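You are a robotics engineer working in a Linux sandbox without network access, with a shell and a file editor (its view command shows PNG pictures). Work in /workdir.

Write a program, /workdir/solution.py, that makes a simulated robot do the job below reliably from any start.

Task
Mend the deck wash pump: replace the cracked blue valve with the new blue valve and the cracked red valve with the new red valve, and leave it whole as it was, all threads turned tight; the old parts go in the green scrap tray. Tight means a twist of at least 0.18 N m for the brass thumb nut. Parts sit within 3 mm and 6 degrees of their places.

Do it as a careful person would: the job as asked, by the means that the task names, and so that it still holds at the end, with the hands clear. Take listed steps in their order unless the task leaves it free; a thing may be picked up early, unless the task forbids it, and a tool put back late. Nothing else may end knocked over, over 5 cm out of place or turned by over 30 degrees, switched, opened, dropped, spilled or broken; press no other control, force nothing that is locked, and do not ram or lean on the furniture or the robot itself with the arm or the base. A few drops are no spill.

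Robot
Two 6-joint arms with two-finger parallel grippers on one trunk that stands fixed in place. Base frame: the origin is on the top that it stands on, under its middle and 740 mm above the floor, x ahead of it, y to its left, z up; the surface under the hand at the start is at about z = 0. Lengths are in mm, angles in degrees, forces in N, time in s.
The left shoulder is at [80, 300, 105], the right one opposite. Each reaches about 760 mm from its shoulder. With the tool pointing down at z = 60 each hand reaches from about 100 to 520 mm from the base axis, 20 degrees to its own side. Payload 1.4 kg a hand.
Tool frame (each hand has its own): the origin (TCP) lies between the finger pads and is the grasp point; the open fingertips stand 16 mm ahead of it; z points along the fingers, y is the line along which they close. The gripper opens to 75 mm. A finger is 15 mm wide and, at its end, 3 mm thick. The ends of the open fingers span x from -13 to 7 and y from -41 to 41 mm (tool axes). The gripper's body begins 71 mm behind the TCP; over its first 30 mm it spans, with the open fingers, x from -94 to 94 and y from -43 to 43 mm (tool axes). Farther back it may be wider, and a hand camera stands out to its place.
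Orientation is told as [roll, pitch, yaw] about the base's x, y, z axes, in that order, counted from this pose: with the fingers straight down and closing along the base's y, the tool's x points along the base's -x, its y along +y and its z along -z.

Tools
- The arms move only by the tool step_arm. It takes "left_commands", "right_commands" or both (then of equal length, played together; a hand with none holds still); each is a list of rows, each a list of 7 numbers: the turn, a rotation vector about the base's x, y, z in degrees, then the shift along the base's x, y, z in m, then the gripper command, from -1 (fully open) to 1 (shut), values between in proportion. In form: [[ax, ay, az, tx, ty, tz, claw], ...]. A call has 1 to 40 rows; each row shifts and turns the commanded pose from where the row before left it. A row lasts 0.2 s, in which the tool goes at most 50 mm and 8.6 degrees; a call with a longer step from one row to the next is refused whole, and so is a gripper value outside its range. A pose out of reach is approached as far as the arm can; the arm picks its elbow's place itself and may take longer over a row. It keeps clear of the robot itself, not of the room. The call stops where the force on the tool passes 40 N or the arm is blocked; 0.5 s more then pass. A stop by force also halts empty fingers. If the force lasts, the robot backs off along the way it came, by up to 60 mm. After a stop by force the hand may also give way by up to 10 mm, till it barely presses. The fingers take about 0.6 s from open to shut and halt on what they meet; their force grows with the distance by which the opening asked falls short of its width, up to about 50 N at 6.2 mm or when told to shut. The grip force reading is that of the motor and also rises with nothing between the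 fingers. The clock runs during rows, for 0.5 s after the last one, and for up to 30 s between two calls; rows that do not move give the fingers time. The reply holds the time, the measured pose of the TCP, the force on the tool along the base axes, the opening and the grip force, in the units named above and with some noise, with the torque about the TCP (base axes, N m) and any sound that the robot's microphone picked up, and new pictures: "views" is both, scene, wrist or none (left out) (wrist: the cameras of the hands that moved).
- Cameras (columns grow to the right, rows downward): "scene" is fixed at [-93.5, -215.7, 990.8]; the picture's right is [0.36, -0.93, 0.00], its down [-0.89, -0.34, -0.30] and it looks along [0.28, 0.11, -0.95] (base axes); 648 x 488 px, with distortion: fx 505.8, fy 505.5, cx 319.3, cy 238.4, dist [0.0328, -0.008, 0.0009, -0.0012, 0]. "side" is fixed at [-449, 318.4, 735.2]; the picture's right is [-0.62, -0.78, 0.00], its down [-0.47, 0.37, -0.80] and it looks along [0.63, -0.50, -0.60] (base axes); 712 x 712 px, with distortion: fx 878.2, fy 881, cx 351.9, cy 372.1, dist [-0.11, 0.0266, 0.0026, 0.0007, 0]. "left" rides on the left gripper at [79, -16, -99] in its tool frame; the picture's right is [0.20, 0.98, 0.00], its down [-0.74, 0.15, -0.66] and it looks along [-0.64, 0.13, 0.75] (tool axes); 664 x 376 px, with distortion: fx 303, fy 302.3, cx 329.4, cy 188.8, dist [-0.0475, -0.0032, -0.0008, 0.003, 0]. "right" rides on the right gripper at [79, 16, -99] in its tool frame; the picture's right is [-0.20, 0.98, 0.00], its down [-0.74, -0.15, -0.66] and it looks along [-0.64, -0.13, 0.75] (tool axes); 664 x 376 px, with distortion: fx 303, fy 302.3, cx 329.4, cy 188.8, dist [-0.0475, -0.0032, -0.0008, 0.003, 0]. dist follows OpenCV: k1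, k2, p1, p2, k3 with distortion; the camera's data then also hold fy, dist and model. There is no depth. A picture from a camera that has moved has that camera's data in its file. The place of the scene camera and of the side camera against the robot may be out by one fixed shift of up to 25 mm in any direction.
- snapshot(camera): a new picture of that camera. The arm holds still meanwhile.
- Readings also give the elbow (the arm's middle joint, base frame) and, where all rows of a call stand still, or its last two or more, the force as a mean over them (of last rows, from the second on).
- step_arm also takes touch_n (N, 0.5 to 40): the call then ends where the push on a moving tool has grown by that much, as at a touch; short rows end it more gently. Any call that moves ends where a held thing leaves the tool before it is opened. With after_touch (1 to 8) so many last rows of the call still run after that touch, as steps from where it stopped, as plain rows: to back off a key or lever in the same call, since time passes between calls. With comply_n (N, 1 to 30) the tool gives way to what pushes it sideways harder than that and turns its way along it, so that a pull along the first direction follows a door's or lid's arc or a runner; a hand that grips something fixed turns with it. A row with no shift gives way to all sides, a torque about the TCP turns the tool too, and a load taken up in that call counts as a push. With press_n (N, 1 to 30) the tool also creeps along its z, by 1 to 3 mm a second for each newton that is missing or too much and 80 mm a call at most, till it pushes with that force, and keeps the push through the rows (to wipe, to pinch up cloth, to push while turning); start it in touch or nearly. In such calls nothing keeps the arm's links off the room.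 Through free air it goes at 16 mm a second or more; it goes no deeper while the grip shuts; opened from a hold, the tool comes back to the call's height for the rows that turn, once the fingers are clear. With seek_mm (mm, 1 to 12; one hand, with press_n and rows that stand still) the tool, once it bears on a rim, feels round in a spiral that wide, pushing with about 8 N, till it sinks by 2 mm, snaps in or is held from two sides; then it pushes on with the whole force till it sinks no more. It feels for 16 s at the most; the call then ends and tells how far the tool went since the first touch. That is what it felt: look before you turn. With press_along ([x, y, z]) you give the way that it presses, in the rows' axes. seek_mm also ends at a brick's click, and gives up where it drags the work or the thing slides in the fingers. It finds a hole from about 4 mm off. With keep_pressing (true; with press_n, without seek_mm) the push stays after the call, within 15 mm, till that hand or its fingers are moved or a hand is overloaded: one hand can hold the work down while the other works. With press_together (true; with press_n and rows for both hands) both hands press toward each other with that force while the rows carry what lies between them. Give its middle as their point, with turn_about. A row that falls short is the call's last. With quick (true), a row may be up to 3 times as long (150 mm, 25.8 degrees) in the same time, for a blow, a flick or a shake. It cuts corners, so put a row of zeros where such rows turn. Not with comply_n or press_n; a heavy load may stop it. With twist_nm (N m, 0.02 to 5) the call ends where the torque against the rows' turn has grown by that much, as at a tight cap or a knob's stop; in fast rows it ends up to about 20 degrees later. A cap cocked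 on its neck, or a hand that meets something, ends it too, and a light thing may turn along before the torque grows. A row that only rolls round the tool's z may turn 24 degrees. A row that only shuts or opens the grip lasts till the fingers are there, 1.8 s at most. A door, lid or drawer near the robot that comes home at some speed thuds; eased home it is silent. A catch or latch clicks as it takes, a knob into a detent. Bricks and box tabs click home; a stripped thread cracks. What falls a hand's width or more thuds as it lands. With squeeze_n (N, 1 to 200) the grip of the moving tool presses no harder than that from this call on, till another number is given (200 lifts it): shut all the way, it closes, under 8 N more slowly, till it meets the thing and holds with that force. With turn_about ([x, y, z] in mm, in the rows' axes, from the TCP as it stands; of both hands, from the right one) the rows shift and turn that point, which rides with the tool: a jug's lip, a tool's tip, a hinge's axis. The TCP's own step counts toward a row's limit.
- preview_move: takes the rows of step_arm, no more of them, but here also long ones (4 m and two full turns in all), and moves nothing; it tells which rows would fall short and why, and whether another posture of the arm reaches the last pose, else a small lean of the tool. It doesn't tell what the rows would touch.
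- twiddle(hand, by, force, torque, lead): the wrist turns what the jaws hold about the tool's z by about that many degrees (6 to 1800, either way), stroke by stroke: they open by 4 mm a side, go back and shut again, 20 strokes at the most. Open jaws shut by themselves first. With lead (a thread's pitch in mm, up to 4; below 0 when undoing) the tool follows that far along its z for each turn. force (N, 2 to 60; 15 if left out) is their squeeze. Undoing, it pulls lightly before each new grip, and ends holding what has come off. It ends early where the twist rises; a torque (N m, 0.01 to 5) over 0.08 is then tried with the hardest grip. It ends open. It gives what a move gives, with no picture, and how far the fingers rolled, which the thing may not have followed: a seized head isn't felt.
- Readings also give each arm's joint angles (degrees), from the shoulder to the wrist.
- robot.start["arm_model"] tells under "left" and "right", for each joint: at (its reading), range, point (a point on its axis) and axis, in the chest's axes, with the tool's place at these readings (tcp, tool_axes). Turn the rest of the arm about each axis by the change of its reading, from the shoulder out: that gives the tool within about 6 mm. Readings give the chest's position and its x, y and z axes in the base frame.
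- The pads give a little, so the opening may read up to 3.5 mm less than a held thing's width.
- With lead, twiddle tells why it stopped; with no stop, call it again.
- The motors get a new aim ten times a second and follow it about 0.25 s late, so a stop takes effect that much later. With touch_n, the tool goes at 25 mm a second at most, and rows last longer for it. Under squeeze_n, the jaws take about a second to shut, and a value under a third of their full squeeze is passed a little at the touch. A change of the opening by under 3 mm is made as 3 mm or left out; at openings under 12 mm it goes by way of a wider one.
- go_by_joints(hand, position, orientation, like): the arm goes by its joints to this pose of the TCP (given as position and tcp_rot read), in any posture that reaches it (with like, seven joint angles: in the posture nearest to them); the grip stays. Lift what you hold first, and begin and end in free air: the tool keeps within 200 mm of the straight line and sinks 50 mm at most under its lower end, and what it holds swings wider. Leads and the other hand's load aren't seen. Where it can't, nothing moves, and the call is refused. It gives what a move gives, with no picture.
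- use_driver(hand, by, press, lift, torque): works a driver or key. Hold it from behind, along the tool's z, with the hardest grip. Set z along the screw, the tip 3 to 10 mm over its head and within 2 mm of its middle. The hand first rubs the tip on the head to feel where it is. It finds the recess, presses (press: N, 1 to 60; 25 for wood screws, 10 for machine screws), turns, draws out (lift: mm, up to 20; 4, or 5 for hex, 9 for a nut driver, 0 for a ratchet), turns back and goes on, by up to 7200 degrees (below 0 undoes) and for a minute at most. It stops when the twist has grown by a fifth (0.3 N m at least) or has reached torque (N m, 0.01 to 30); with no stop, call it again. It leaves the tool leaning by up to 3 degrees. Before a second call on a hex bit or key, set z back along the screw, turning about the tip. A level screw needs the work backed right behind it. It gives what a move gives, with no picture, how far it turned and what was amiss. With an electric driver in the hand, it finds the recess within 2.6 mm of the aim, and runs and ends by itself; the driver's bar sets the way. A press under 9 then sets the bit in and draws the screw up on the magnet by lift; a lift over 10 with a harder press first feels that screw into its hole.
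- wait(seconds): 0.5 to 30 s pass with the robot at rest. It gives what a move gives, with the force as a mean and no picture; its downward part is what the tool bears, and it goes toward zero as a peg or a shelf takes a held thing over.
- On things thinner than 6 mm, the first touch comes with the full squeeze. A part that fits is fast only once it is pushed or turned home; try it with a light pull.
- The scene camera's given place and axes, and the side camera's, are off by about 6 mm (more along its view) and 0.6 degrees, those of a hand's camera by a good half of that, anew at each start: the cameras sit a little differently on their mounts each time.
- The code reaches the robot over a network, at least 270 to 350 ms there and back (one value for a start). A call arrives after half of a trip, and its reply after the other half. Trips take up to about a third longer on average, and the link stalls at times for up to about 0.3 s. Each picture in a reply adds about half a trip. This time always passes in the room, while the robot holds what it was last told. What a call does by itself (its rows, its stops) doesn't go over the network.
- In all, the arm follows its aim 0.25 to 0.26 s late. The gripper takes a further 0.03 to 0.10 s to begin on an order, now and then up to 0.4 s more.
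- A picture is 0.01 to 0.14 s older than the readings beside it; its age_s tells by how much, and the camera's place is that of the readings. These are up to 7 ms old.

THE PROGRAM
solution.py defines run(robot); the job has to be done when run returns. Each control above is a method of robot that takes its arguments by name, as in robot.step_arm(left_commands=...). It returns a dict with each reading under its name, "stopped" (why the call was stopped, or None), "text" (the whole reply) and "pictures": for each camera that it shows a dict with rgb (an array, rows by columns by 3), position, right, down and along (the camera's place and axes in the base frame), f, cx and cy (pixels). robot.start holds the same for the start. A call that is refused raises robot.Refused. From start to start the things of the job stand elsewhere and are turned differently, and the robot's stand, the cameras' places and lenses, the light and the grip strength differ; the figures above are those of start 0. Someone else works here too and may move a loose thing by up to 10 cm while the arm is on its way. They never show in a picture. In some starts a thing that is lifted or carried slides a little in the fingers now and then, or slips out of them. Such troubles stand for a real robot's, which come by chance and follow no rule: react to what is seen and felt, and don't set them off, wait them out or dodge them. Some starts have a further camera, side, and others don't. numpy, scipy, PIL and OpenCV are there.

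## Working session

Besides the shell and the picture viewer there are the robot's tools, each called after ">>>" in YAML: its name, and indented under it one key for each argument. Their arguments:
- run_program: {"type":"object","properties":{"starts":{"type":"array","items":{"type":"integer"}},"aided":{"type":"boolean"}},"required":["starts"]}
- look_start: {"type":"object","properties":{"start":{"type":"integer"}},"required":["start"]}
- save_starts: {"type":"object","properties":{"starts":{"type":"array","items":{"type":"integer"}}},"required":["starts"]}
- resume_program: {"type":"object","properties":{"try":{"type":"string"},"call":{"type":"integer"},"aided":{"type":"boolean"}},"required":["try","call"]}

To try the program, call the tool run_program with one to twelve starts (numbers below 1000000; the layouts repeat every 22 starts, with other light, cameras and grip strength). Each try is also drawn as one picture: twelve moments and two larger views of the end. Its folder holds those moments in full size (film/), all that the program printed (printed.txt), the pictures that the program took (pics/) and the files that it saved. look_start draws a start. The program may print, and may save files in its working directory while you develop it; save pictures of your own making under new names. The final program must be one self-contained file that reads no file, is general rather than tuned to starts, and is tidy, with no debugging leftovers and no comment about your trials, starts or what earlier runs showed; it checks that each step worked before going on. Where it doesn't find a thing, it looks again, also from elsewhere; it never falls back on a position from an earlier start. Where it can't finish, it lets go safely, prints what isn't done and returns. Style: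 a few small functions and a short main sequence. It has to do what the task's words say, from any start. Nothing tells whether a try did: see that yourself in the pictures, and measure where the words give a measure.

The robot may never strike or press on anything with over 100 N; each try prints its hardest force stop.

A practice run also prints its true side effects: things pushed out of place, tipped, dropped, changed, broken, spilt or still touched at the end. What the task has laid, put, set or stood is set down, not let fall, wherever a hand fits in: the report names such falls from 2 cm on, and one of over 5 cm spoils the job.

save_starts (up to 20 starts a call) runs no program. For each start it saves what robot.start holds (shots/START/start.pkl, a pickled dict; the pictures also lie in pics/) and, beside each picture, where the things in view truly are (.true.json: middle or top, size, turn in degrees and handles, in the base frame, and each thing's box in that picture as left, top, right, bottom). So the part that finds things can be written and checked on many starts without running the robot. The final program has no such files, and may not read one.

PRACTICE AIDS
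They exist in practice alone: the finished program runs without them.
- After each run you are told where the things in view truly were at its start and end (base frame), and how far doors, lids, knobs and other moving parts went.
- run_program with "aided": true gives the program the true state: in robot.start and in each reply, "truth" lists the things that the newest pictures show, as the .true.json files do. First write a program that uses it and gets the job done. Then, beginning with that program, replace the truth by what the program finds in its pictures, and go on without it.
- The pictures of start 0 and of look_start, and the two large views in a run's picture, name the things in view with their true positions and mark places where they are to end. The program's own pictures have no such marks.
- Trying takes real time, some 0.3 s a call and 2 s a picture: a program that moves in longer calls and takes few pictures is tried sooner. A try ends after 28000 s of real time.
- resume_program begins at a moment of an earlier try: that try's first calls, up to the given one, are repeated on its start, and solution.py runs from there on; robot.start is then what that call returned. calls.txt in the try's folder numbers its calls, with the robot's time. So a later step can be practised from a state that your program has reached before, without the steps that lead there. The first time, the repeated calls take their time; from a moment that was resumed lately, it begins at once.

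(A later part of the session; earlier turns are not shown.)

View /workdir/view/m.png

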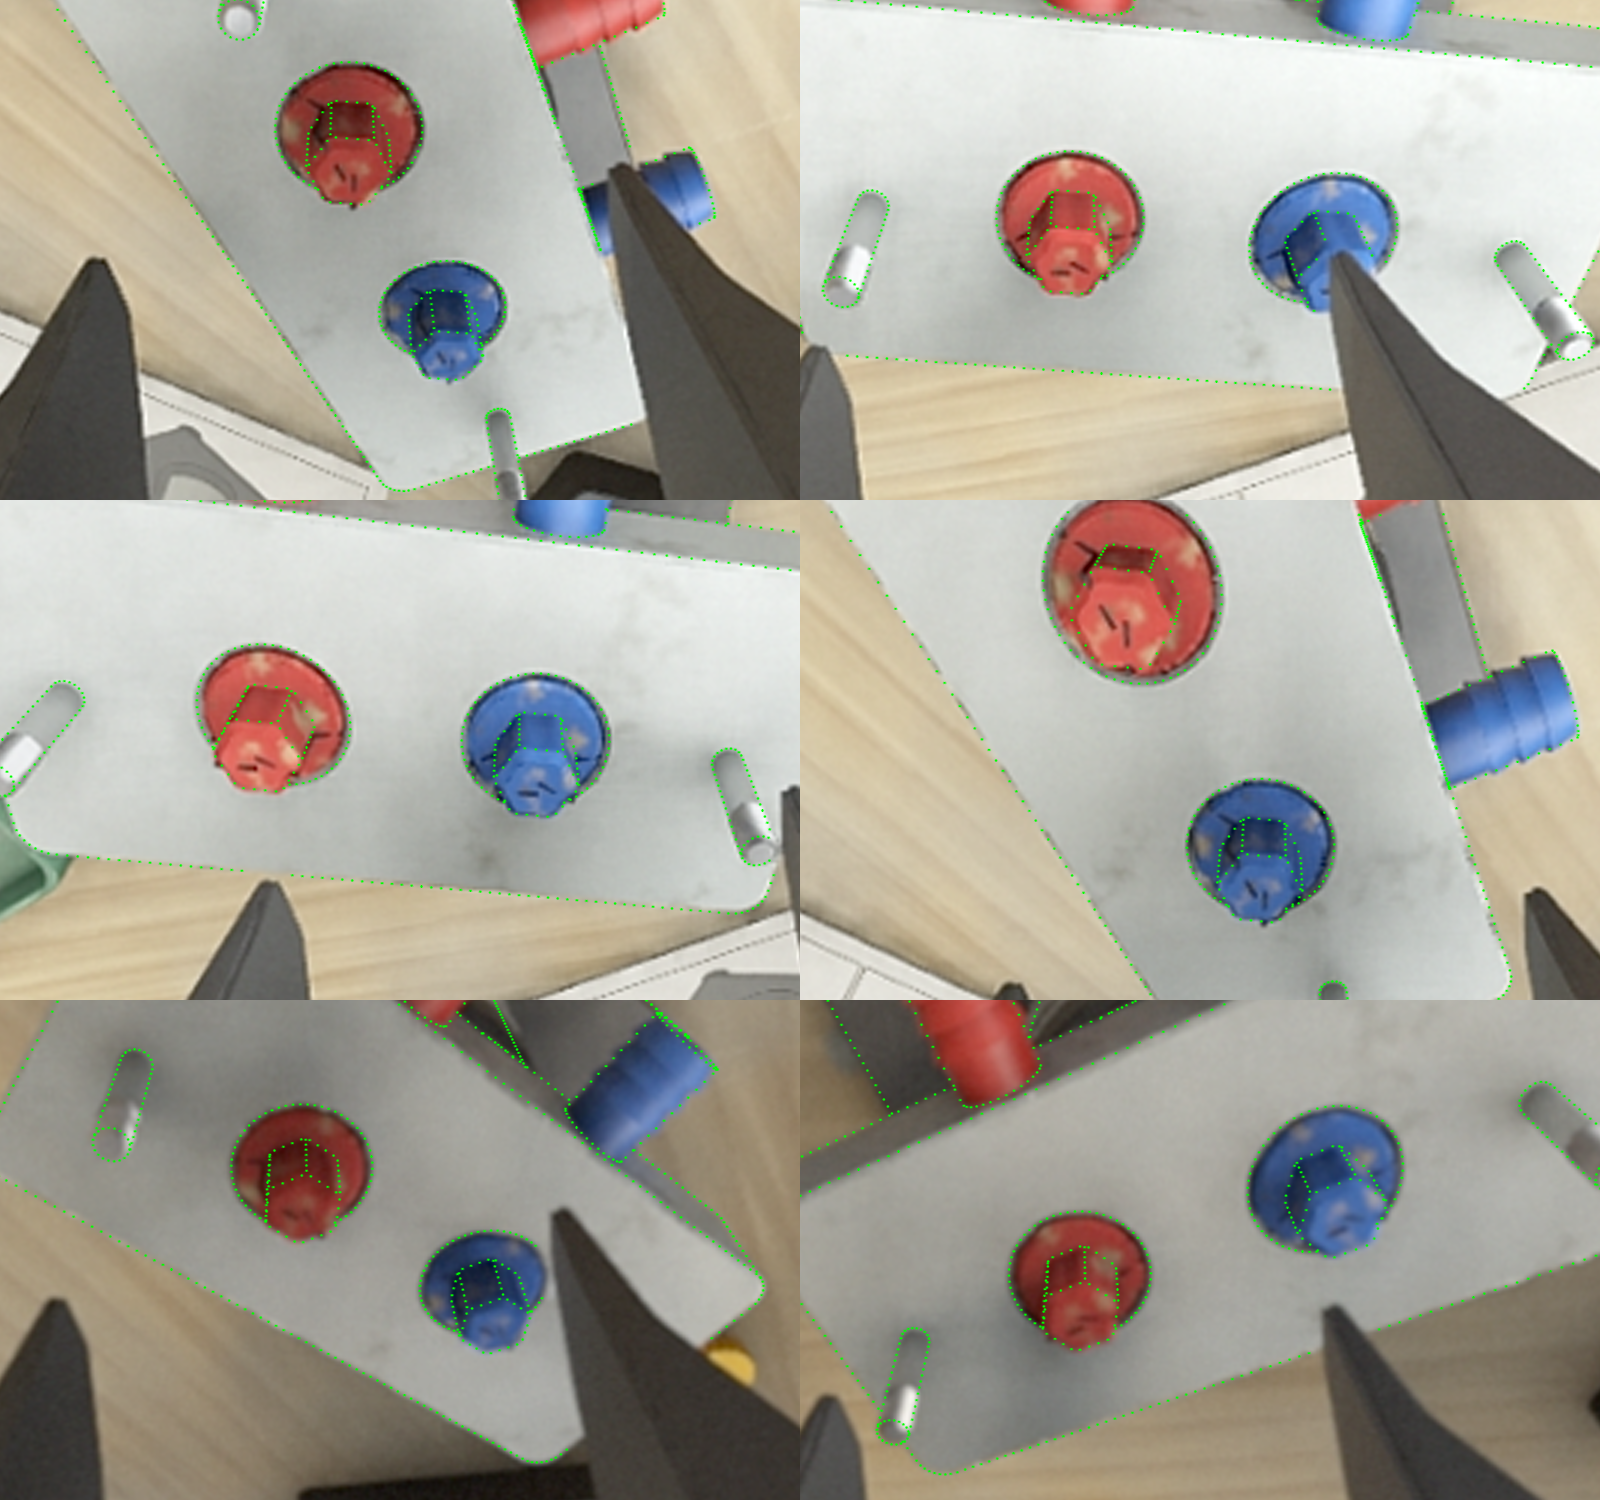

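```bash
cd /workdir; ls; ls dev runs; wc -l dev/*.py
```

```text
dev
pics
runs
shots
solution.py
start0
view
dev:
__pycache__
a_geo.py
b_model.py
c_view.py
d_find.py
dbg.py
dims.py
e_cal.py
f_arm.py
fitarm.py
fitfinger.py
fitpump.py
head.py
kin.py
lib.py
mont.py
off.py
rect.py
sfm.py
sfm_004_start0.pkl
sfm_004_start1.pkl
sfm_004_start4.pkl
state_h173.pkl
state_h199.pkl
state_n1.pkl
state_n2.pkl
state_v173.pkl
state_v199.pkl
t_body.py
t_cal.py
t_scene.py
t_valve.py
tab.py
tri0.py
true_004_start0.pkl
true_004_start1.pkl
true_004_start4.pkl
x_nut.py

runs:
003_start0
004_start0
004_start1
004_start4
005_start1
005_start4
006_start1
007_start1
008_start1
009_start1
010_start0
010_start1
010_start16
010_start3
011_start0
011_start1
011_start16
012_start0
012_start1
012_start16
  123 dev/a_geo.py
   32 dev/b_model.py
  160 dev/c_view.py
   14 dev/d_find.py
   27 dev/dbg.py
   39 dev/dims.py
  118 dev/e_cal.py
  177 dev/f_arm.py
   44 dev/fitarm.py
   72 dev/fitfinger.py
   18 dev/fitpump.py
   11 dev/head.py
   28 dev/kin.py
   41 dev/lib.py
   13 dev/mont.py
   16 dev/off.py
   21 dev/rect.py
   86 dev/sfm.py
   37 dev/t_body.py
   24 dev/t_cal.py
   10 dev/t_scene.py
   14 dev/t_valve.py
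    9 dev/tab.py
    7 dev/tri0.py
   54 dev/x_nut.py
 1195 total
```

```bash
cd /workdir/dev; cat a_geo.py b_model.py c_view.py d_find.py
```

```text
import functools
from collections import Counter

import cv2
import numpy as np
from scipy.optimize import least_squares
from scipy.spatial import ConvexHull
from scipy.spatial.transform import Rotation

# ---------------------------------------------------------------- poses

inv, norm = np.linalg.inv, np.linalg.norm
UP = np.array([0.0, 0.0, 1.0])
TOOL_DOWN = np.diag([-1.0, 1.0, -1.0, 1.0])


def pose_of(position=(0, 0, 0), rotation=np.eye(3)):
    pose = np.eye(4)
    pose[:3, :3], pose[:3, 3] = rotation, position
    return pose


def shift(x=0, y=0, z=0):
    return pose_of((x, y, z))


def turn(x=0, y=0, z=0):
    return pose_of(rotation=Rotation.from_rotvec((x, y, z), degrees=True).as_matrix())


def from_twist(twist):
    """The pose for a rotation vector (degrees) followed by a shift (mm)."""
    return shift(*twist[3:]) @ turn(*twist[:3])


def to_twist(pose):
    return np.concatenate([Rotation.from_matrix(pose[..., :3, :3]).as_rotvec(degrees=True), pose[..., :3, 3]], -1)


def apply(pose, points):
    return np.asarray(points, float) @ pose[:3, :3].T + pose[:3, 3]


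def heading(vector):
    return np.degrees(np.arctan2(vector[1], vector[0]))


def wrap(angle, period=360):
    return (angle + period / 2) % period - period / 2


def tilt(pose):
    return np.degrees(np.arccos(np.clip(pose[2, 2], -1, 1)))


def spread(*sigmas):
    return np.diag(np.square(np.array(sigmas, float)))


# ---------------------------------------------------------------- shapes

def prism(half_x, half_y, radius, z0, z1, bevel=0.0):
    """The corners of an upright box with rounded vertical edges and a bevelled top."""
    steps = 8 if radius > 4 else 5
    angles = np.radians((np.arange(4 * steps) + 0.5) * 90 / steps)
    ring = np.c_[np.cos(angles), np.sin(angles)]
    core = np.sign(ring) * (half_x - radius, half_y - radius)
    levels = [(radius, z0)] + [(radius - bevel * (1 - np.cos(a)), z1 - bevel * (1 - np.sin(a)))
                               for a in np.radians([0, 30, 60, 90] if bevel else [0])]
    return np.vstack([np.c_[core + ring * r, np.full(len(ring), z)] for r, z in levels])


def cylinder(radius, z0, z1, bevel=0.0):
    return prism(radius, radius, radius, z0, z1, bevel)


def hexagon(radius, z0, z1):
    angles = np.radians(np.arange(6) * 60)
    return np.array([(radius * np.cos(a), radius * np.sin(a), z) for a in angles for z in (z0, z1)])


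class Shape:
    """Convex solids, with points along their edges and along rings drawn on their level faces."""

    def __init__(self, solids, rings=(), plain=(), seamless=False):
        self.corners = [np.array(s, float) for s in [*solids, *plain]]
        hulls = [ConvexHull(c) for c in self.corners]
        self.planes = [np.unique(h.equations.round(4), axis=0) for h in hulls]
        edges = [(*h.points[np.delete(h.simplices[i], k)], h.equations[i, :3], h.equations[j, :3], False)
                 for h in hulls[:len(solids)] for i, near in enumerate(h.neighbors) for k, j in enumerate(near)
                 if j > i and h.equations[i, :3] @ h.equations[j, :3] < 0.99999]
        seams = Counter(corner for c in self.corners for corner in set(map(tuple, c)))
        edges = [e for e in edges
                 if not (seamless and e[0][2] == e[1][2] and seams[tuple(e[0])] > 1 and seams[tuple(e[1])] > 1)]
        for x, y, z, radius in rings:
            ring = cylinder(radius, z, z) + (x, y, 0)
            edges += [(a, b, UP, UP, True) for a, b in zip(ring[:len(ring) // 2], np.roll(ring[:len(ring) // 2], 1, 0))]
        rows = []
        for a, b, first, second, marked in edges:
            count = int(np.ceil(norm(b - a) / 2))
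            sharp = marked or (first @ second < 0.6 and not seamless)
            rows += [np.r_[a + (b - a) * (i + 0.5) / count, (b - a) / count, first, second, sharp] for i in range(count)]
        self.rows = np.array(rows).reshape(-1, 13)

    def outline(self, eye):
        """The edge points, and their steps along the edge, that face an eye at this place."""
        sight = eye - self.rows[:, :3]
        first, second = ((sight * self.rows[:, k:k + 3]).sum(1) > 0 for k in (6, 9))
        rows = self.rows[(first != second) | (first & (self.rows[:, 12] > 0))]
        return rows[:, :3], rows[:, 3:6]

    def hides(self, points, eye, margin):
        """Which points the solids, grown by the margin, hide from the eye."""
        hidden = np.zeros(len(points), bool)
        for planes in self.planes:
            start = points @ planes[:, :3].T + planes[:, 3] - margin
            rate = (eye - points) @ planes[:, :3].T + 1e-9
            crossing = -start / rate
            enter = np.where(rate < 0, crossing, 0).max(1, initial=0)
            hidden |= enter < np.where(rate > 0, crossing, 1).min(1, initial=1)
        return hidden


# ---------------------------------------------------------------- the things, each in its own frame (mm)

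STUD_X, BODY_TOP, HEAD_TOP, STUD_TOP, NUT_HEIGHT = 58.0, 100.0, 122.0, 129.0, 15.3
PORT_X, PORT_Y, PORT_Z = 23.0, -46.0, 88.6
BODY_SOLIDS = [prism(73.9, 34.05, 6.2, 77, BODY_TOP), prism(69.5, 52.1, 0.3, 8.4, 8.6), cylinder(34.2, 8.6, 77),
               *[apply(shift(x, 0, PORT_Z) @ turn(x=90), cylinder(7.6, 34, 56.8)) for x in (-PORT_X, PORT_X)]]
HEAD_SOLIDS = [prism(73.85, 27.85, 6, 0, 22), cylinder(16.7, 22, 40, bevel=1.5)]
BODY = Shape(BODY_SOLIDS)
HEAD = Shape(HEAD_SOLIDS)
NUT = Shape([cylinder(13.55, 6, NUT_HEIGHT)], rings=[(0, 0, NUT_HEIGHT, 3.46)])
WHOLE = Shape(BODY_SOLIDS + [s + (0, 0, BODY_TOP) for s in HEAD_SOLIDS]
              + [NUT.corners[0] + (x, 0, HEAD_TOP) for x in (-STUD_X, STUD_X)],
              rings=[(x, 0, HEAD_TOP + NUT_HEIGHT, 3.46) for x in (-STUD_X, STUD_X)])
COVERED = Shape(BODY_SOLIDS + [s + (0, 0, BODY_TOP) for s in HEAD_SOLIDS])

# A finger's cross sections in the tool frame: z, near x, far x, inner y, outer y.
FINGER = [(14.4, 6.2, -4.7, 0, 2.7), (0, 6.3, -17.7, 0, 5.3), (-12.5, 6.5, -29, 0.8, 7.4), (-48, 6.5, -61, 3, 22)]


@functools.lru_cache(None)
def fingers(opening):
    """The gripper at this opening, in the tool frame."""
    solids, plain = [], [prism(36, 70, 1, -95, -64) + (-20, 0, 0)]
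    for side in (-1, 1):
        cuts = [[(x, side * (y + opening / 2), z) for x, y in ((near, inner), (near, outer), (far, inner), (far, inner + 1))]
                for z, near, far, inner, outer in FINGER]
        solids += [a + b for a, b in zip(cuts, cuts[1:])]
        plain.append([(x, side * (y + opening / 2), z) for x in (7, -60) for y in (3, 24) for z in (-48, -70)])
    return Shape(solids, plain=plain, seamless=True)


OPEN = 75.0
# ---------------------------------------------------------------- pictures

class View:
    """An undistorted picture with its camera's pose and the things known to stand in the way."""

    def __init__(self, picture):
        self.lens = np.array([[picture["f"], 0, picture["cx"]],
                              [0, picture.get("fy", picture["f"]), picture["cy"]], [0, 0, 1]], float)
        self.size = picture["rgb"].shape[1::-1]
        maps = cv2.initUndistortRectifyMap(self.lens, np.array(picture.get("dist", np.zeros(5)), float), None,
                                           self.lens, self.size, cv2.CV_32FC1)
        self.rgb = cv2.remap(np.ascontiguousarray(picture["rgb"]), *maps, cv2.INTER_CUBIC, borderMode=cv2.BORDER_REPLICATE)
        self.smooth = cv2.GaussianBlur(self.rgb.astype(np.float32), (0, 0), 0.6)
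        axes = Rotation.from_matrix(np.c_[picture["right"], picture["down"], picture["along"]]).as_matrix()
        self.told = self.camera = pose_of(picture["position"], axes)
        self.blockers = []

    def project(self, points):
        local = apply(inv(self.camera), points)
        return (local / np.maximum(local[..., 2:], 1e-3)) @ self.lens[:2].T

    def at_height(self, pixel, z):
        ray = self.camera[:3, :3] @ inv(self.lens) @ np.r_[pixel, 1]
        return self.camera[:3, 3] + ray * (z - self.camera[2, 3]) / min(ray[2], -1e-3)

    def mask(self, colour):
        """Where the picture has this colour."""
        red, green, blue = np.log(cv2.GaussianBlur(self.smooth, (0, 0), 0.6) + 6).transpose(2, 0, 1)
        warm, yellow = red - green, green - blue
        return {"red": (warm > 0.48) & (yellow < 0.1 + 0.4 * warm) & (yellow > -0.2),
                "blue": (warm < -0.12) & (yellow < -0.22) & (warm + yellow < -0.45),
                "green": (warm < -0.07) & (yellow > 0.03) & (green > 3.6),
                "brass": (warm > -0.1) & (warm < 0.5) & (yellow > 0.62)}[colour]

    def blobs(self, colour, z):
        """The patches of this colour as (place at the height z, area in square mm), largest first."""
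        _, _, stats, middles = cv2.connectedComponentsWithStats(self.mask(colour).astype(np.uint8))
        found = []
        for area, middle in zip(stats[1:, 4], middles[1:]):
            place = self.at_height(middle, z)
            if area >= 5:
                found.append((place, area * (apply(inv(self.camera), place)[2] / self.lens[0, 0]) ** 2))
        return sorted(found, key=lambda blob: -blob[1])

    def sees(self, points, others=(), margin=-0.3):
        """Which points lie in the picture and are hidden neither by the blockers nor by the others."""
        pixels = self.project(points)
        seen = np.all((pixels > 4) & (pixels < np.array(self.size) - 5), 1)
        for things, grow in ((others, margin), (self.blockers, 1.2)):
            for shape, pose in things:
                back = inv(pose)
                seen[seen] = ~shape.hides(apply(back, points[seen]), apply(back, self.camera[:3, 3]), grow)
        return seen

    def contour(self, shape, pose, others):
        """The shape's visible edge points (in its own frame), their pixels, normals and weights."""
        points, steps = shape.outline(apply(inv(pose), self.camera[:3, 3]))
        seen = self.sees(apply(pose, points), [(shape, pose), *others])
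        points, steps = points[seen], steps[seen]
        pixels = self.project(apply(pose, points))
        along = self.project(apply(pose, points + steps)) - pixels
        length = norm(along, axis=1) + 1e-9
        return points, pixels, along[:, ::-1] * (1, -1) / length[:, None], np.minimum(length / 4, 1.5)

    def nearest_edges(self, pixels, normals, reach):
        """How far along each normal the likeliest edge lies, and how clear (0 to 1) it is."""
        steps = np.arange(-reach - 1.5, reach + 1.6, 0.5)
        line = pixels[:, None] + normals[:, None] * steps[:, None]
        side = normals[:, None, ::-1] * (1, -1)
        left, middle, right = (cv2.remap(self.smooth, (line + k * side).astype(np.float32), None, cv2.INTER_LINEAR,
                                         borderMode=cv2.BORDER_REPLICATE) for k in (-1, 0, 1))
        profile = (left + middle + right) / 3
        across = norm(profile[:, 2:] - profile[:, :-2], axis=2)
        along = norm(right - left, axis=2)[:, 2:-2] / 2
        before, here, after = across[:, :-2], across[:, 1:-1], across[:, 2:]
        clear = np.maximum(here - along, 0) / (4 + 0.04 * profile[:, 2:-2].mean(2))
        clear = np.where((here >= before) & (here > after), clear ** 2 / (1 + clear ** 2), 0)
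        best = np.arange(len(pixels)), np.argmax(clear * here ** 0.3 * np.exp(-(steps[2:-2] / reach) ** 2), 1)
        fraction = (before - after)[best] / np.minimum((before - 2 * here + after)[best], -1e-6) / 2
        return steps[2:-2][best[1]] + 0.5 * np.clip(fraction, -1, 1), clear[best]

    def direction_maps(self, slack):
        """For eight directions, how clear an edge that faces that way is within the slack of each pixel."""
        soft = cv2.GaussianBlur(self.smooth, (0, 0), 0.7)
        dx, dy = (cv2.Sobel(soft, -1, *order) / 8 for order in ((1, 0), (0, 1)))
        xx, yy, xy = (dx * dx).sum(2), (dy * dy).sum(2), (dx * dy).sum(2)
        angle, power = np.arctan2(2 * xy, xx - yy) / 2, (xx + yy) / (4 + 0.04 * soft.mean(2)) ** 2
        maps = [(power / (1 + power) * np.cos(angle - k * np.pi / 8) ** 8).astype(np.float32) for k in range(8)]
        near = [cv2.dilate(m, np.ones((2 * slack + 1,) * 2)) for m in maps]
        return [cv2.GaussianBlur(m, (0, 0), 0.4 * slack) - 0.7 * cv2.blur(m, (10 * slack + 5,) * 2) for m in near]


class Fit:
    """A shape's pose found in a picture, the information in it, and the share and amount of edge that agrees."""

    def __init__(self, pose, information=np.zeros((6, 6)), share=0.0, amount=0.0):
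        self.pose, self.information, self.share, self.amount = pose, information, share, amount


def refine(view, shape, guess, covariance, others=(), reaches=(5, 3, 2, 1.5), start=None):
    """Pull the shape's edges onto the picture's, held to the guess by its covariance (a twist in its own frame)."""
    pose, prior = guess if start is None else start, inv(covariance)
    for reach in reaches:
        points, pixels, normals, length = view.contour(shape, pose, others)
        if len(points) < 8:
            return Fit(guess)
        offsets, clear = view.nearest_edges(pixels, normals, reach)
        targets = pixels + normals * offsets[:, None]
        for _ in range(3):
            relative = inv(view.camera) @ pose
            local = apply(relative, points)
            flat = local[:, :2] / local[:, 2:]
            errors = ((targets - flat * view.lens.diagonal()[:2] - view.lens[:2, 2]) * normals).sum(1)
            pull = normals * view.lens.diagonal()[:2] / local[:, 2:]
            pull = np.c_[pull, -(pull * flat).sum(1)] @ relative[:3, :3]
            slope = np.c_[np.radians(np.cross(points, pull)), pull]
            agree = clear / (1 + (errors / (0.5 * reach)) ** 2) ** 2
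            weighted = slope.T * agree * length / (0.6 * reach) ** 2
            information = weighted @ slope
            step = np.linalg.solve(information + prior, weighted @ errors - prior @ to_twist(inv(guess) @ pose))
            pose = pose @ from_twist(step)
    amount = (agree * length).sum()
    return Fit(pose, information, amount / length.sum(), amount)


def search(view, shape, guesses, covariance, radius, others=(), slack=2, tries=4):
    """Slide each guess's outline over the picture by up to the radius (px); the refined best matches, best first."""
    pad = radius + 5
    maps = [np.pad(m, pad) for m in view.direction_maps(slack)]
    found = []
    for guess in guesses:
        _, pixels, normals, length = view.contour(shape, guess, others)
        if len(pixels) < 8:
            continue
        picks = np.searchsorted(np.cumsum(length), (np.arange(120) + 0.5) / 120 * length.sum())
        bins = np.round(np.arctan2(normals[picks, 1], normals[picks, 0]) * 8 / np.pi).astype(int) % 8
        score = sum(maps[b][v:v + 2 * radius + 1:slack, u:u + 2 * radius + 1:slack]
                    for b, (u, v) in zip(bins, np.round(pixels[picks]).astype(int) + 5))
        row, column = np.unravel_index(score.argmax(), score.shape)
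        found.append((score.max(), guess, pixels.mean(0), np.array([column, row]) * slack - radius))
    fits = []
    for _, guess, middle, slide in sorted(found, key=lambda f: -f[0])[:tries]:
        start = slid(view, guess, covariance, middle, slide)
        fits.append(refine(view, shape, start, covariance, others, (2 * slack + 2, 4, 3, 2, 1.5)))
    return sorted(fits, key=lambda f: -f.share * f.amount) or [Fit(guesses[0])]


def slid(view, pose, covariance, middle, slide):
    """The likeliest change of the pose that moves its picture, round the middle pixel, by the slide."""
    depth = apply(inv(view.camera), pose[:3, 3])[2]
    pixels = middle + 25 * np.array([(1, 0), (-1, 0), (0, 1), (0, -1)])
    points = apply(inv(pose) @ view.camera, np.c_[pixels, np.ones(4)] @ inv(view.lens).T * depth)

    def misfit(twist):
        moved = view.project(apply(pose @ from_twist(twist), points))
        return np.r_[(moved - pixels - slide).ravel(), np.linalg.solve(np.linalg.cholesky(covariance), twist)]

    return pose @ from_twist(least_squares(misfit, np.zeros(6), max_nfev=6).x)


def find_pump(view):
    """The whole pump's fit in a distant picture, tried at each likely pair of hose ports or of nuts."""
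    def spots(colour, z):
        return [place for place, area in view.blobs(colour, z) if 60 < area < 1200 and norm(place[:2]) < 450]

    pairs = [(a, b, PORT_Y) for a in spots("red", PORT_Z) for b in spots("blue", PORT_Z) if abs(norm(a - b) - 2 * PORT_X) < 12]
    nuts = spots("brass", HEAD_TOP + 12)
    pairs += [(a, b, 0) for a in nuts for b in nuts if abs(norm(a - b) - 2 * STUD_X) < 12]
    guesses = [shift(*(a + b)[:2] / 2) @ turn(z=heading(a - b) + flip) @ shift(y=-y) for a, b, y in pairs
               for flip in ((0, 180) if y else (0,))]
    guesses = [g @ turn(z=yaw) for g in guesses for yaw in (-5, 0, 5)] or [np.eye(4)]
    return search(view, WHOLE, guesses, spread(0.3, 0.3, 5, 15, 15, 1), 12, slack=1, tries=6)[0]
```

```bash
cd /workdir/dev; cat e_cal.py f_arm.py
```

```text
# ---------------------------------------------------------------- where the hands truly are

class Joints:
    """An arm's kinematics in the base frame."""

    def __init__(self, model, chest):
        self.used = [i for i, axis in enumerate(model["axis"]) if any(axis)]
        self.at, self.range, axes, points = (np.array(model[key], float)[self.used] for key in ("at", "range", "axis", "point"))
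        axes, points = axes / norm(axes, axis=1, keepdims=True), points + chest
        self.foot = points[0] * (1, 1, 0)
        self.tool = pose_of(model["tcp"] + chest, Rotation.from_matrix(np.transpose(model["tool_axes"])).as_matrix())
        self.screws = np.zeros((6, 4, 4))
        self.screws[:, :3, :3], self.screws[:, :3, 3] = np.cross(np.eye(3), axes[:, None]), np.cross(points, axes)

    def forward(self, angles):
        turns = np.radians(angles - self.at)[..., None, None]
        moves = np.eye(4) + np.sin(turns) * self.screws + (1 - np.cos(turns)) * (self.screws @ self.screws)
        return functools.reduce(np.matmul, np.moveaxis(moves, -3, 0)) @ self.tool

    def bent(self, angles, errors):
        """The tool's true pose at these readings, given six joint offsets and the sag of three joints."""
        pose = self.forward(angles)
        reach = (norm(pose[..., :2, 3] - self.foot[:2], axis=-1) - 280) / 100
        lean = (180 - angles[..., 1:4].sum(-1)) / 20
        true = angles + errors[:6]
        true[..., 1:4] += np.stack([reach, reach, lean], -1) * errors[6:9]
        return self.forward(true)

    def correction(self, angles, errors):
        return self.bent(angles, errors) @ inv(self.forward(angles))

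    def solve(self, pose, errors):
        """The readings at which the tool truly has this pose, or None."""
        angles = self.at.copy()
        angles[0] += heading(pose[:3, 3] - self.foot) * self.screws[0, 1, 0]
        for _ in range(25):
            misses = to_twist(inv(pose) @ self.bent(angles + np.vstack([np.zeros(6), np.eye(6) * 0.01]), errors))
            if norm(misses[0]) < 0.01:
                return angles
            step = np.linalg.lstsq((misses[1:] - misses[0]).T / 0.01, -misses[0], rcond=None)[0]
            angles += step * min(1, 30 / np.abs(step).max())
        return None


class Calibration:
    """Both arms' joint errors and camera mounts and the pump's place, fitted to all hand pictures so far."""

    MEAN = np.array([0] * 6 + [0.15, 0.1, 0] + [0] * 6, float)
    SIGMA = np.array([2, 0.8, 0.9, 2.5, 2, 3, 0.1, 0.1, 0.1, 0.25, 0.25, 0.25, 3, 3, 3])
    PLAY = spread(0.1, 0.1, 0.12, 0.35, 0.35, 0.3)

    def __init__(self, joints, pump):
        self.joints, self.sightings = joints, []
        self.values, self.mean = np.tile(self.MEAN, 2), np.tile(self.MEAN, 2)
        self.sigma = np.tile(self.SIGMA, 2)
        self.covariance = spread(*self.sigma)
        self.move_pump(pump, 15)

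    def move_pump(self, pose, doubt):
        """Give the pump a new place, so that earlier pictures no longer bear on it."""
        start, sigma = [heading(pose[:, 0]), *pose[:2, 3]], [doubt / 5, doubt, doubt]
        self.values, self.mean, self.sigma = np.r_[self.values, start], np.r_[self.mean, start], np.r_[self.sigma, sigma]
        self.covariance = np.pad(self.covariance, (0, 3))
        self.covariance[-3:, -3:] = spread(*sigma)

    def errors(self, side, values=None):
        return (self.values if values is None else values)[15 * (side == "left"):][:15]

    def pump(self, values=None, slot=None):
        yaw, x, y = (self.values if values is None else values)[slot or len(self.values) - 3:][:3]
        return shift(x, y) @ turn(z=yaw)

    def camera(self, side, angles, told, values=None):
        errors = self.errors(side, values)
        return self.joints[side].correction(angles, errors) @ told @ from_twist(errors[9:])

    def slopes(self, function):
        """A function of the values and its derivatives by them."""
        here = function(self.values)
        return here, np.array([function(self.values + d) - here for d in np.eye(len(self.values)) * 1e-3]).T / 1e-3

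    def expect(self, side, angles, told, tool):
        """The covariance of the pump's pose in a new picture, and the part of it that is the joints' play."""
        seen = inv(inv(self.camera(side, angles, told)) @ self.pump())
        _, slope = self.slopes(lambda v: to_twist(seen @ inv(self.camera(side, angles, told, v)) @ self.pump(v)))
        offset = inv(tool) @ self.pump()
        lever = np.array([to_twist(inv(offset) @ from_twist(d) @ offset) for d in np.eye(6) * 1e-3]).T / 1e-3
        play = lever @ self.PLAY @ lever.T
        return slope @ self.covariance @ slope.T + play, play

    def add(self, side, angles, told, tool, seen, covariance):
        """Take in the pump's pose in the camera, or the gripper's where its read pose is given as the tool."""
        weight = np.linalg.cholesky(inv(covariance)).T
        self.sightings.append((side, 0 if tool is not None else len(self.values) - 3, angles, told,
                               np.eye(4) if tool is None else tool, inv(seen), weight))
        groups = [(*key, *map(np.array, zip(*(s[2:] for s in self.sightings if s[:2] == key))))
                  for key in {s[:2] for s in self.sightings}]

        def misfit(values):
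            parts = [(values - self.mean) / self.sigma]
            for side, slot, angles, told, tool, unseen, weight in groups:
                if slot:
                    expected = inv(self.camera(side, angles, told, values)) @ self.pump(values, slot)
                else:
                    expected = inv(told @ from_twist(self.errors(side, values)[9:])) @ tool
                scaled = np.einsum("nij,nj->ni", weight, to_twist(unseen @ expected))
                parts.append((scaled / (1 + (scaled ** 2).sum(1, keepdims=True) / 25) ** 0.25).ravel())
            return np.concatenate(parts)

        for _ in range(8):
            here, slope = self.slopes(misfit)
            self.covariance = inv(slope.T @ slope)
            step = self.covariance @ slope.T @ here
            self.values = self.values - step
            if np.abs(step).max() < 0.03:
                break


# ---------------------------------------------------------------- moving

class Trouble(Exception):
    """A step of the job that could not be done."""


def pointing_down(position, yaw):
    """The tool upright at this place, with its camera looking toward the yaw."""
    return shift(*position) @ turn(z=yaw) @ TOOL_DOWN


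class Arm:
    """One arm, moved and read in true poses."""

    def __init__(self, bench, side):
        self.bench, self.side, self.joints = bench, side, bench.calibration.joints[side]
        self.opening, self.goal = OPEN, self.told

    def reading(self, name):
        return self.bench.reply[f"{self.side}_{name}"]

    @property
    def angles(self):
        return np.array(self.reading("joint angles"))[self.joints.used]

    @property
    def told(self):
        rotation = Rotation.from_euler("xyz", self.reading("tcp_rot"), degrees=True).as_matrix()
        return pose_of(self.reading("position"), rotation) @ TOOL_DOWN

    @property
    def errors(self):
        return self.bench.calibration.errors(self.side)

    @property
    def pose(self):
        return self.joints.correction(self.angles, self.errors) @ self.told

    def bearing(self, place):
        return heading(place[:2] - self.joints.foot[:2])

    def slack(self, pose):
        """By how many degrees the joints stay inside their ranges at this pose."""
        angles = self.joints.solve(pose, self.errors)
        return -90 if angles is None else min(*(angles - self.joints.range[:, 0]), *(self.joints.range[:, 1] - angles))

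    def leaned(self, pose, angle, pivot=None):
        """The pose with the fingers swung outward by the angle, about the pivot or the TCP."""
        frame = shift(*pose[:3, 3] if pivot is None else pivot) @ turn(z=self.bearing(pose[:, 3]))
        return frame @ turn(y=-angle) @ inv(frame) @ pose

    def eased(self, pose, slack=2.0, pivot=None):
        """The pose, leaned outward as little as the wrist's range needs."""
        for _ in range(6):
            angles = self.joints.solve(pose, self.errors)
            excess = 0 if angles is None else angles[3] - self.joints.range[3, 1] + slack
            if excess < 0.1:
                break
            pose = self.leaned(pose, excess, pivot)
        return pose

    def rows(self, poses, step=25, turning=8):
        """Rows that lead on from the last goal through these true poses."""
        rows = []
        for pose in poses:
            angles = self.joints.solve(pose, self.errors)
            goal = inv(self.joints.correction(self.angles if angles is None else angles, self.errors)) @ pose
            rotation, way = to_twist(goal @ inv(self.goal))[:3], goal[:3, 3] - self.goal[:3, 3]
            count = int(max(norm(way) / step, norm(rotation) / turning) + 1)
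            rows += [[*map(float, rotation / count), *map(float, way / count / 1000), self.claw]] * count
            self.goal = goal
        return rows

    @property
    def claw(self):
        return 1 - 2 * self.opening / OPEN

    def still(self, count=1):
        return [[0.0] * 6 + [self.claw]] * count

    def send(self, rows, **options):
        """Play the rows; why the arm stopped short, or None."""
        if max(norm(row[:3]) for row in rows) > 8.5:
            options["quick"] = True
        for first in range(0, len(rows), 40):
            reply = self.bench.call("step_arm", **{f"{self.side}_commands": rows[first:first + 40]}, **options)
            if reply["stopped"] or "out of reach" in reply["text"]:
                self.goal = self.told
            if reply["stopped"]:
                break
        return reply["stopped"]

    def move(self, *poses, step=25, **options):
        return self.send(self.rows(poses, step) + self.still(), **options)

    def rebase(self, share=1.0):
        """In free air, let the next rows also take up this share of what the soft joints have left over."""
        self.goal = self.goal @ from_twist(to_twist(inv(self.goal) @ self.told) * share)

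    def settle(self, pose, within=0.9, step=12):
        """Go to the pose through free air, as closely as the joints' friction lets."""
        for _ in range(3):
            stopped = self.move(pose, step=step)
            miss = to_twist(inv(pose) @ self.pose)
            miss = norm(miss[3:]) + norm(miss[:3]) * 0.5
            self.rebase(1 if miss > 2.5 else 0.6)
            if stopped or miss < within:
                break
        return stopped

    def swing(self, goal):
        """Poses on an arc round the arm's foot from here to the goal."""
        ends = [self.pose, goal]
        bearings = [self.bearing(p[:, 3]) for p in ends]
        first, last = (inv(shift(*self.joints.foot) @ turn(z=b)) @ p for b, p in zip(bearings, ends))
        twist, count = to_twist(inv(first) @ last), int(abs(bearings[1] - bearings[0]) / 12) + 1
        return [self.eased(shift(*self.joints.foot) @ turn(z=np.interp(t, (0, 1), bearings)) @ first @ from_twist(twist * t))
                for t in np.arange(1, count + 1) / count]

    def grip(self, opening, **options):
        self.opening = opening
        self.send(self.still(), **options)
        return self.reading("grip_width")

    def look(self):
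        """A picture from the hand camera, with the gripper as its blocker."""
        view = View(self.bench.call("snapshot", camera=self.side)["pictures"][self.side])
        self.aim(view)
        return view

    def aim(self, view):
        view.camera = self.bench.calibration.camera(self.side, self.angles, view.told)
        view.blockers = [(fingers(round(self.reading("grip_width"))), self.pose)]

    def sight_fingers(self, view):
        """Learn from the open fingers how the camera sits on the hand."""
        (shape, tool), view.blockers = view.blockers[0], []
        fit = search(view, shape, [tool], spread(0.3, 0.3, 0.3, 3, 3, 3), 22, tries=1)[0]
        if fit.share > 0.5:
            self.bench.calibration.add(self.side, self.angles, view.told, self.told, inv(view.camera) @ fit.pose,
                                       inv(fit.information) + spread(0.2, 0.2, 0.2, 0.4, 0.2, 0.4))
        self.aim(view)

    def sight_pump(self, view, shape, others=(), wide=False):
        """The pump's pose in this picture, which also refines the calibration; None if it isn't seen."""
        calibration = self.bench.calibration
        covariance, play = calibration.expect(self.side, self.angles, view.told, self.pose)
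        guess = calibration.pump()
        if wide:
            twists = np.random.default_rng(0).multivariate_normal(np.zeros(6), covariance, 40)
            fit = search(view, shape, [guess] + [guess @ from_twist(t) for t in twists], covariance, 70, others)[0]
        else:
            fit = search(view, shape, [guess], 2 * covariance, 8, others)[0]
        DEBUG(view, f"pump {self.side} {fit.share:.2f} {fit.amount:.0f} {to_twist(inv(self.pose) @ guess @ inv(fit.pose) @ self.pose)}", (shape, fit.pose), *others)
        if fit.share < 0.3 or fit.amount < 40:
            return None
        seen = inv(view.camera) @ fit.pose
        calibration.add(self.side, self.angles, view.told, None, seen, inv(fit.information + 1e-4 * np.eye(6)) + play)
        self.aim(view)
        return view.camera @ seen


class Bench:
    """The robot with its two arms and what it has learnt about itself."""

    def __init__(self, robot, pump):
        self.robot, self.reply = robot, dict(robot.start)
        chest = np.array(self.reply["chest position"])
        self.calibration = Calibration({s: Joints(self.reply["arm_model"][s], chest) for s in ("right", "left")}, pump)
        self.right, self.left = Arm(self, "right"), Arm(self, "left")

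    def call(self, tool, **arguments):
        reply = getattr(self.robot, tool)(**arguments)
        self.reply.update(reply)
        return reply
```

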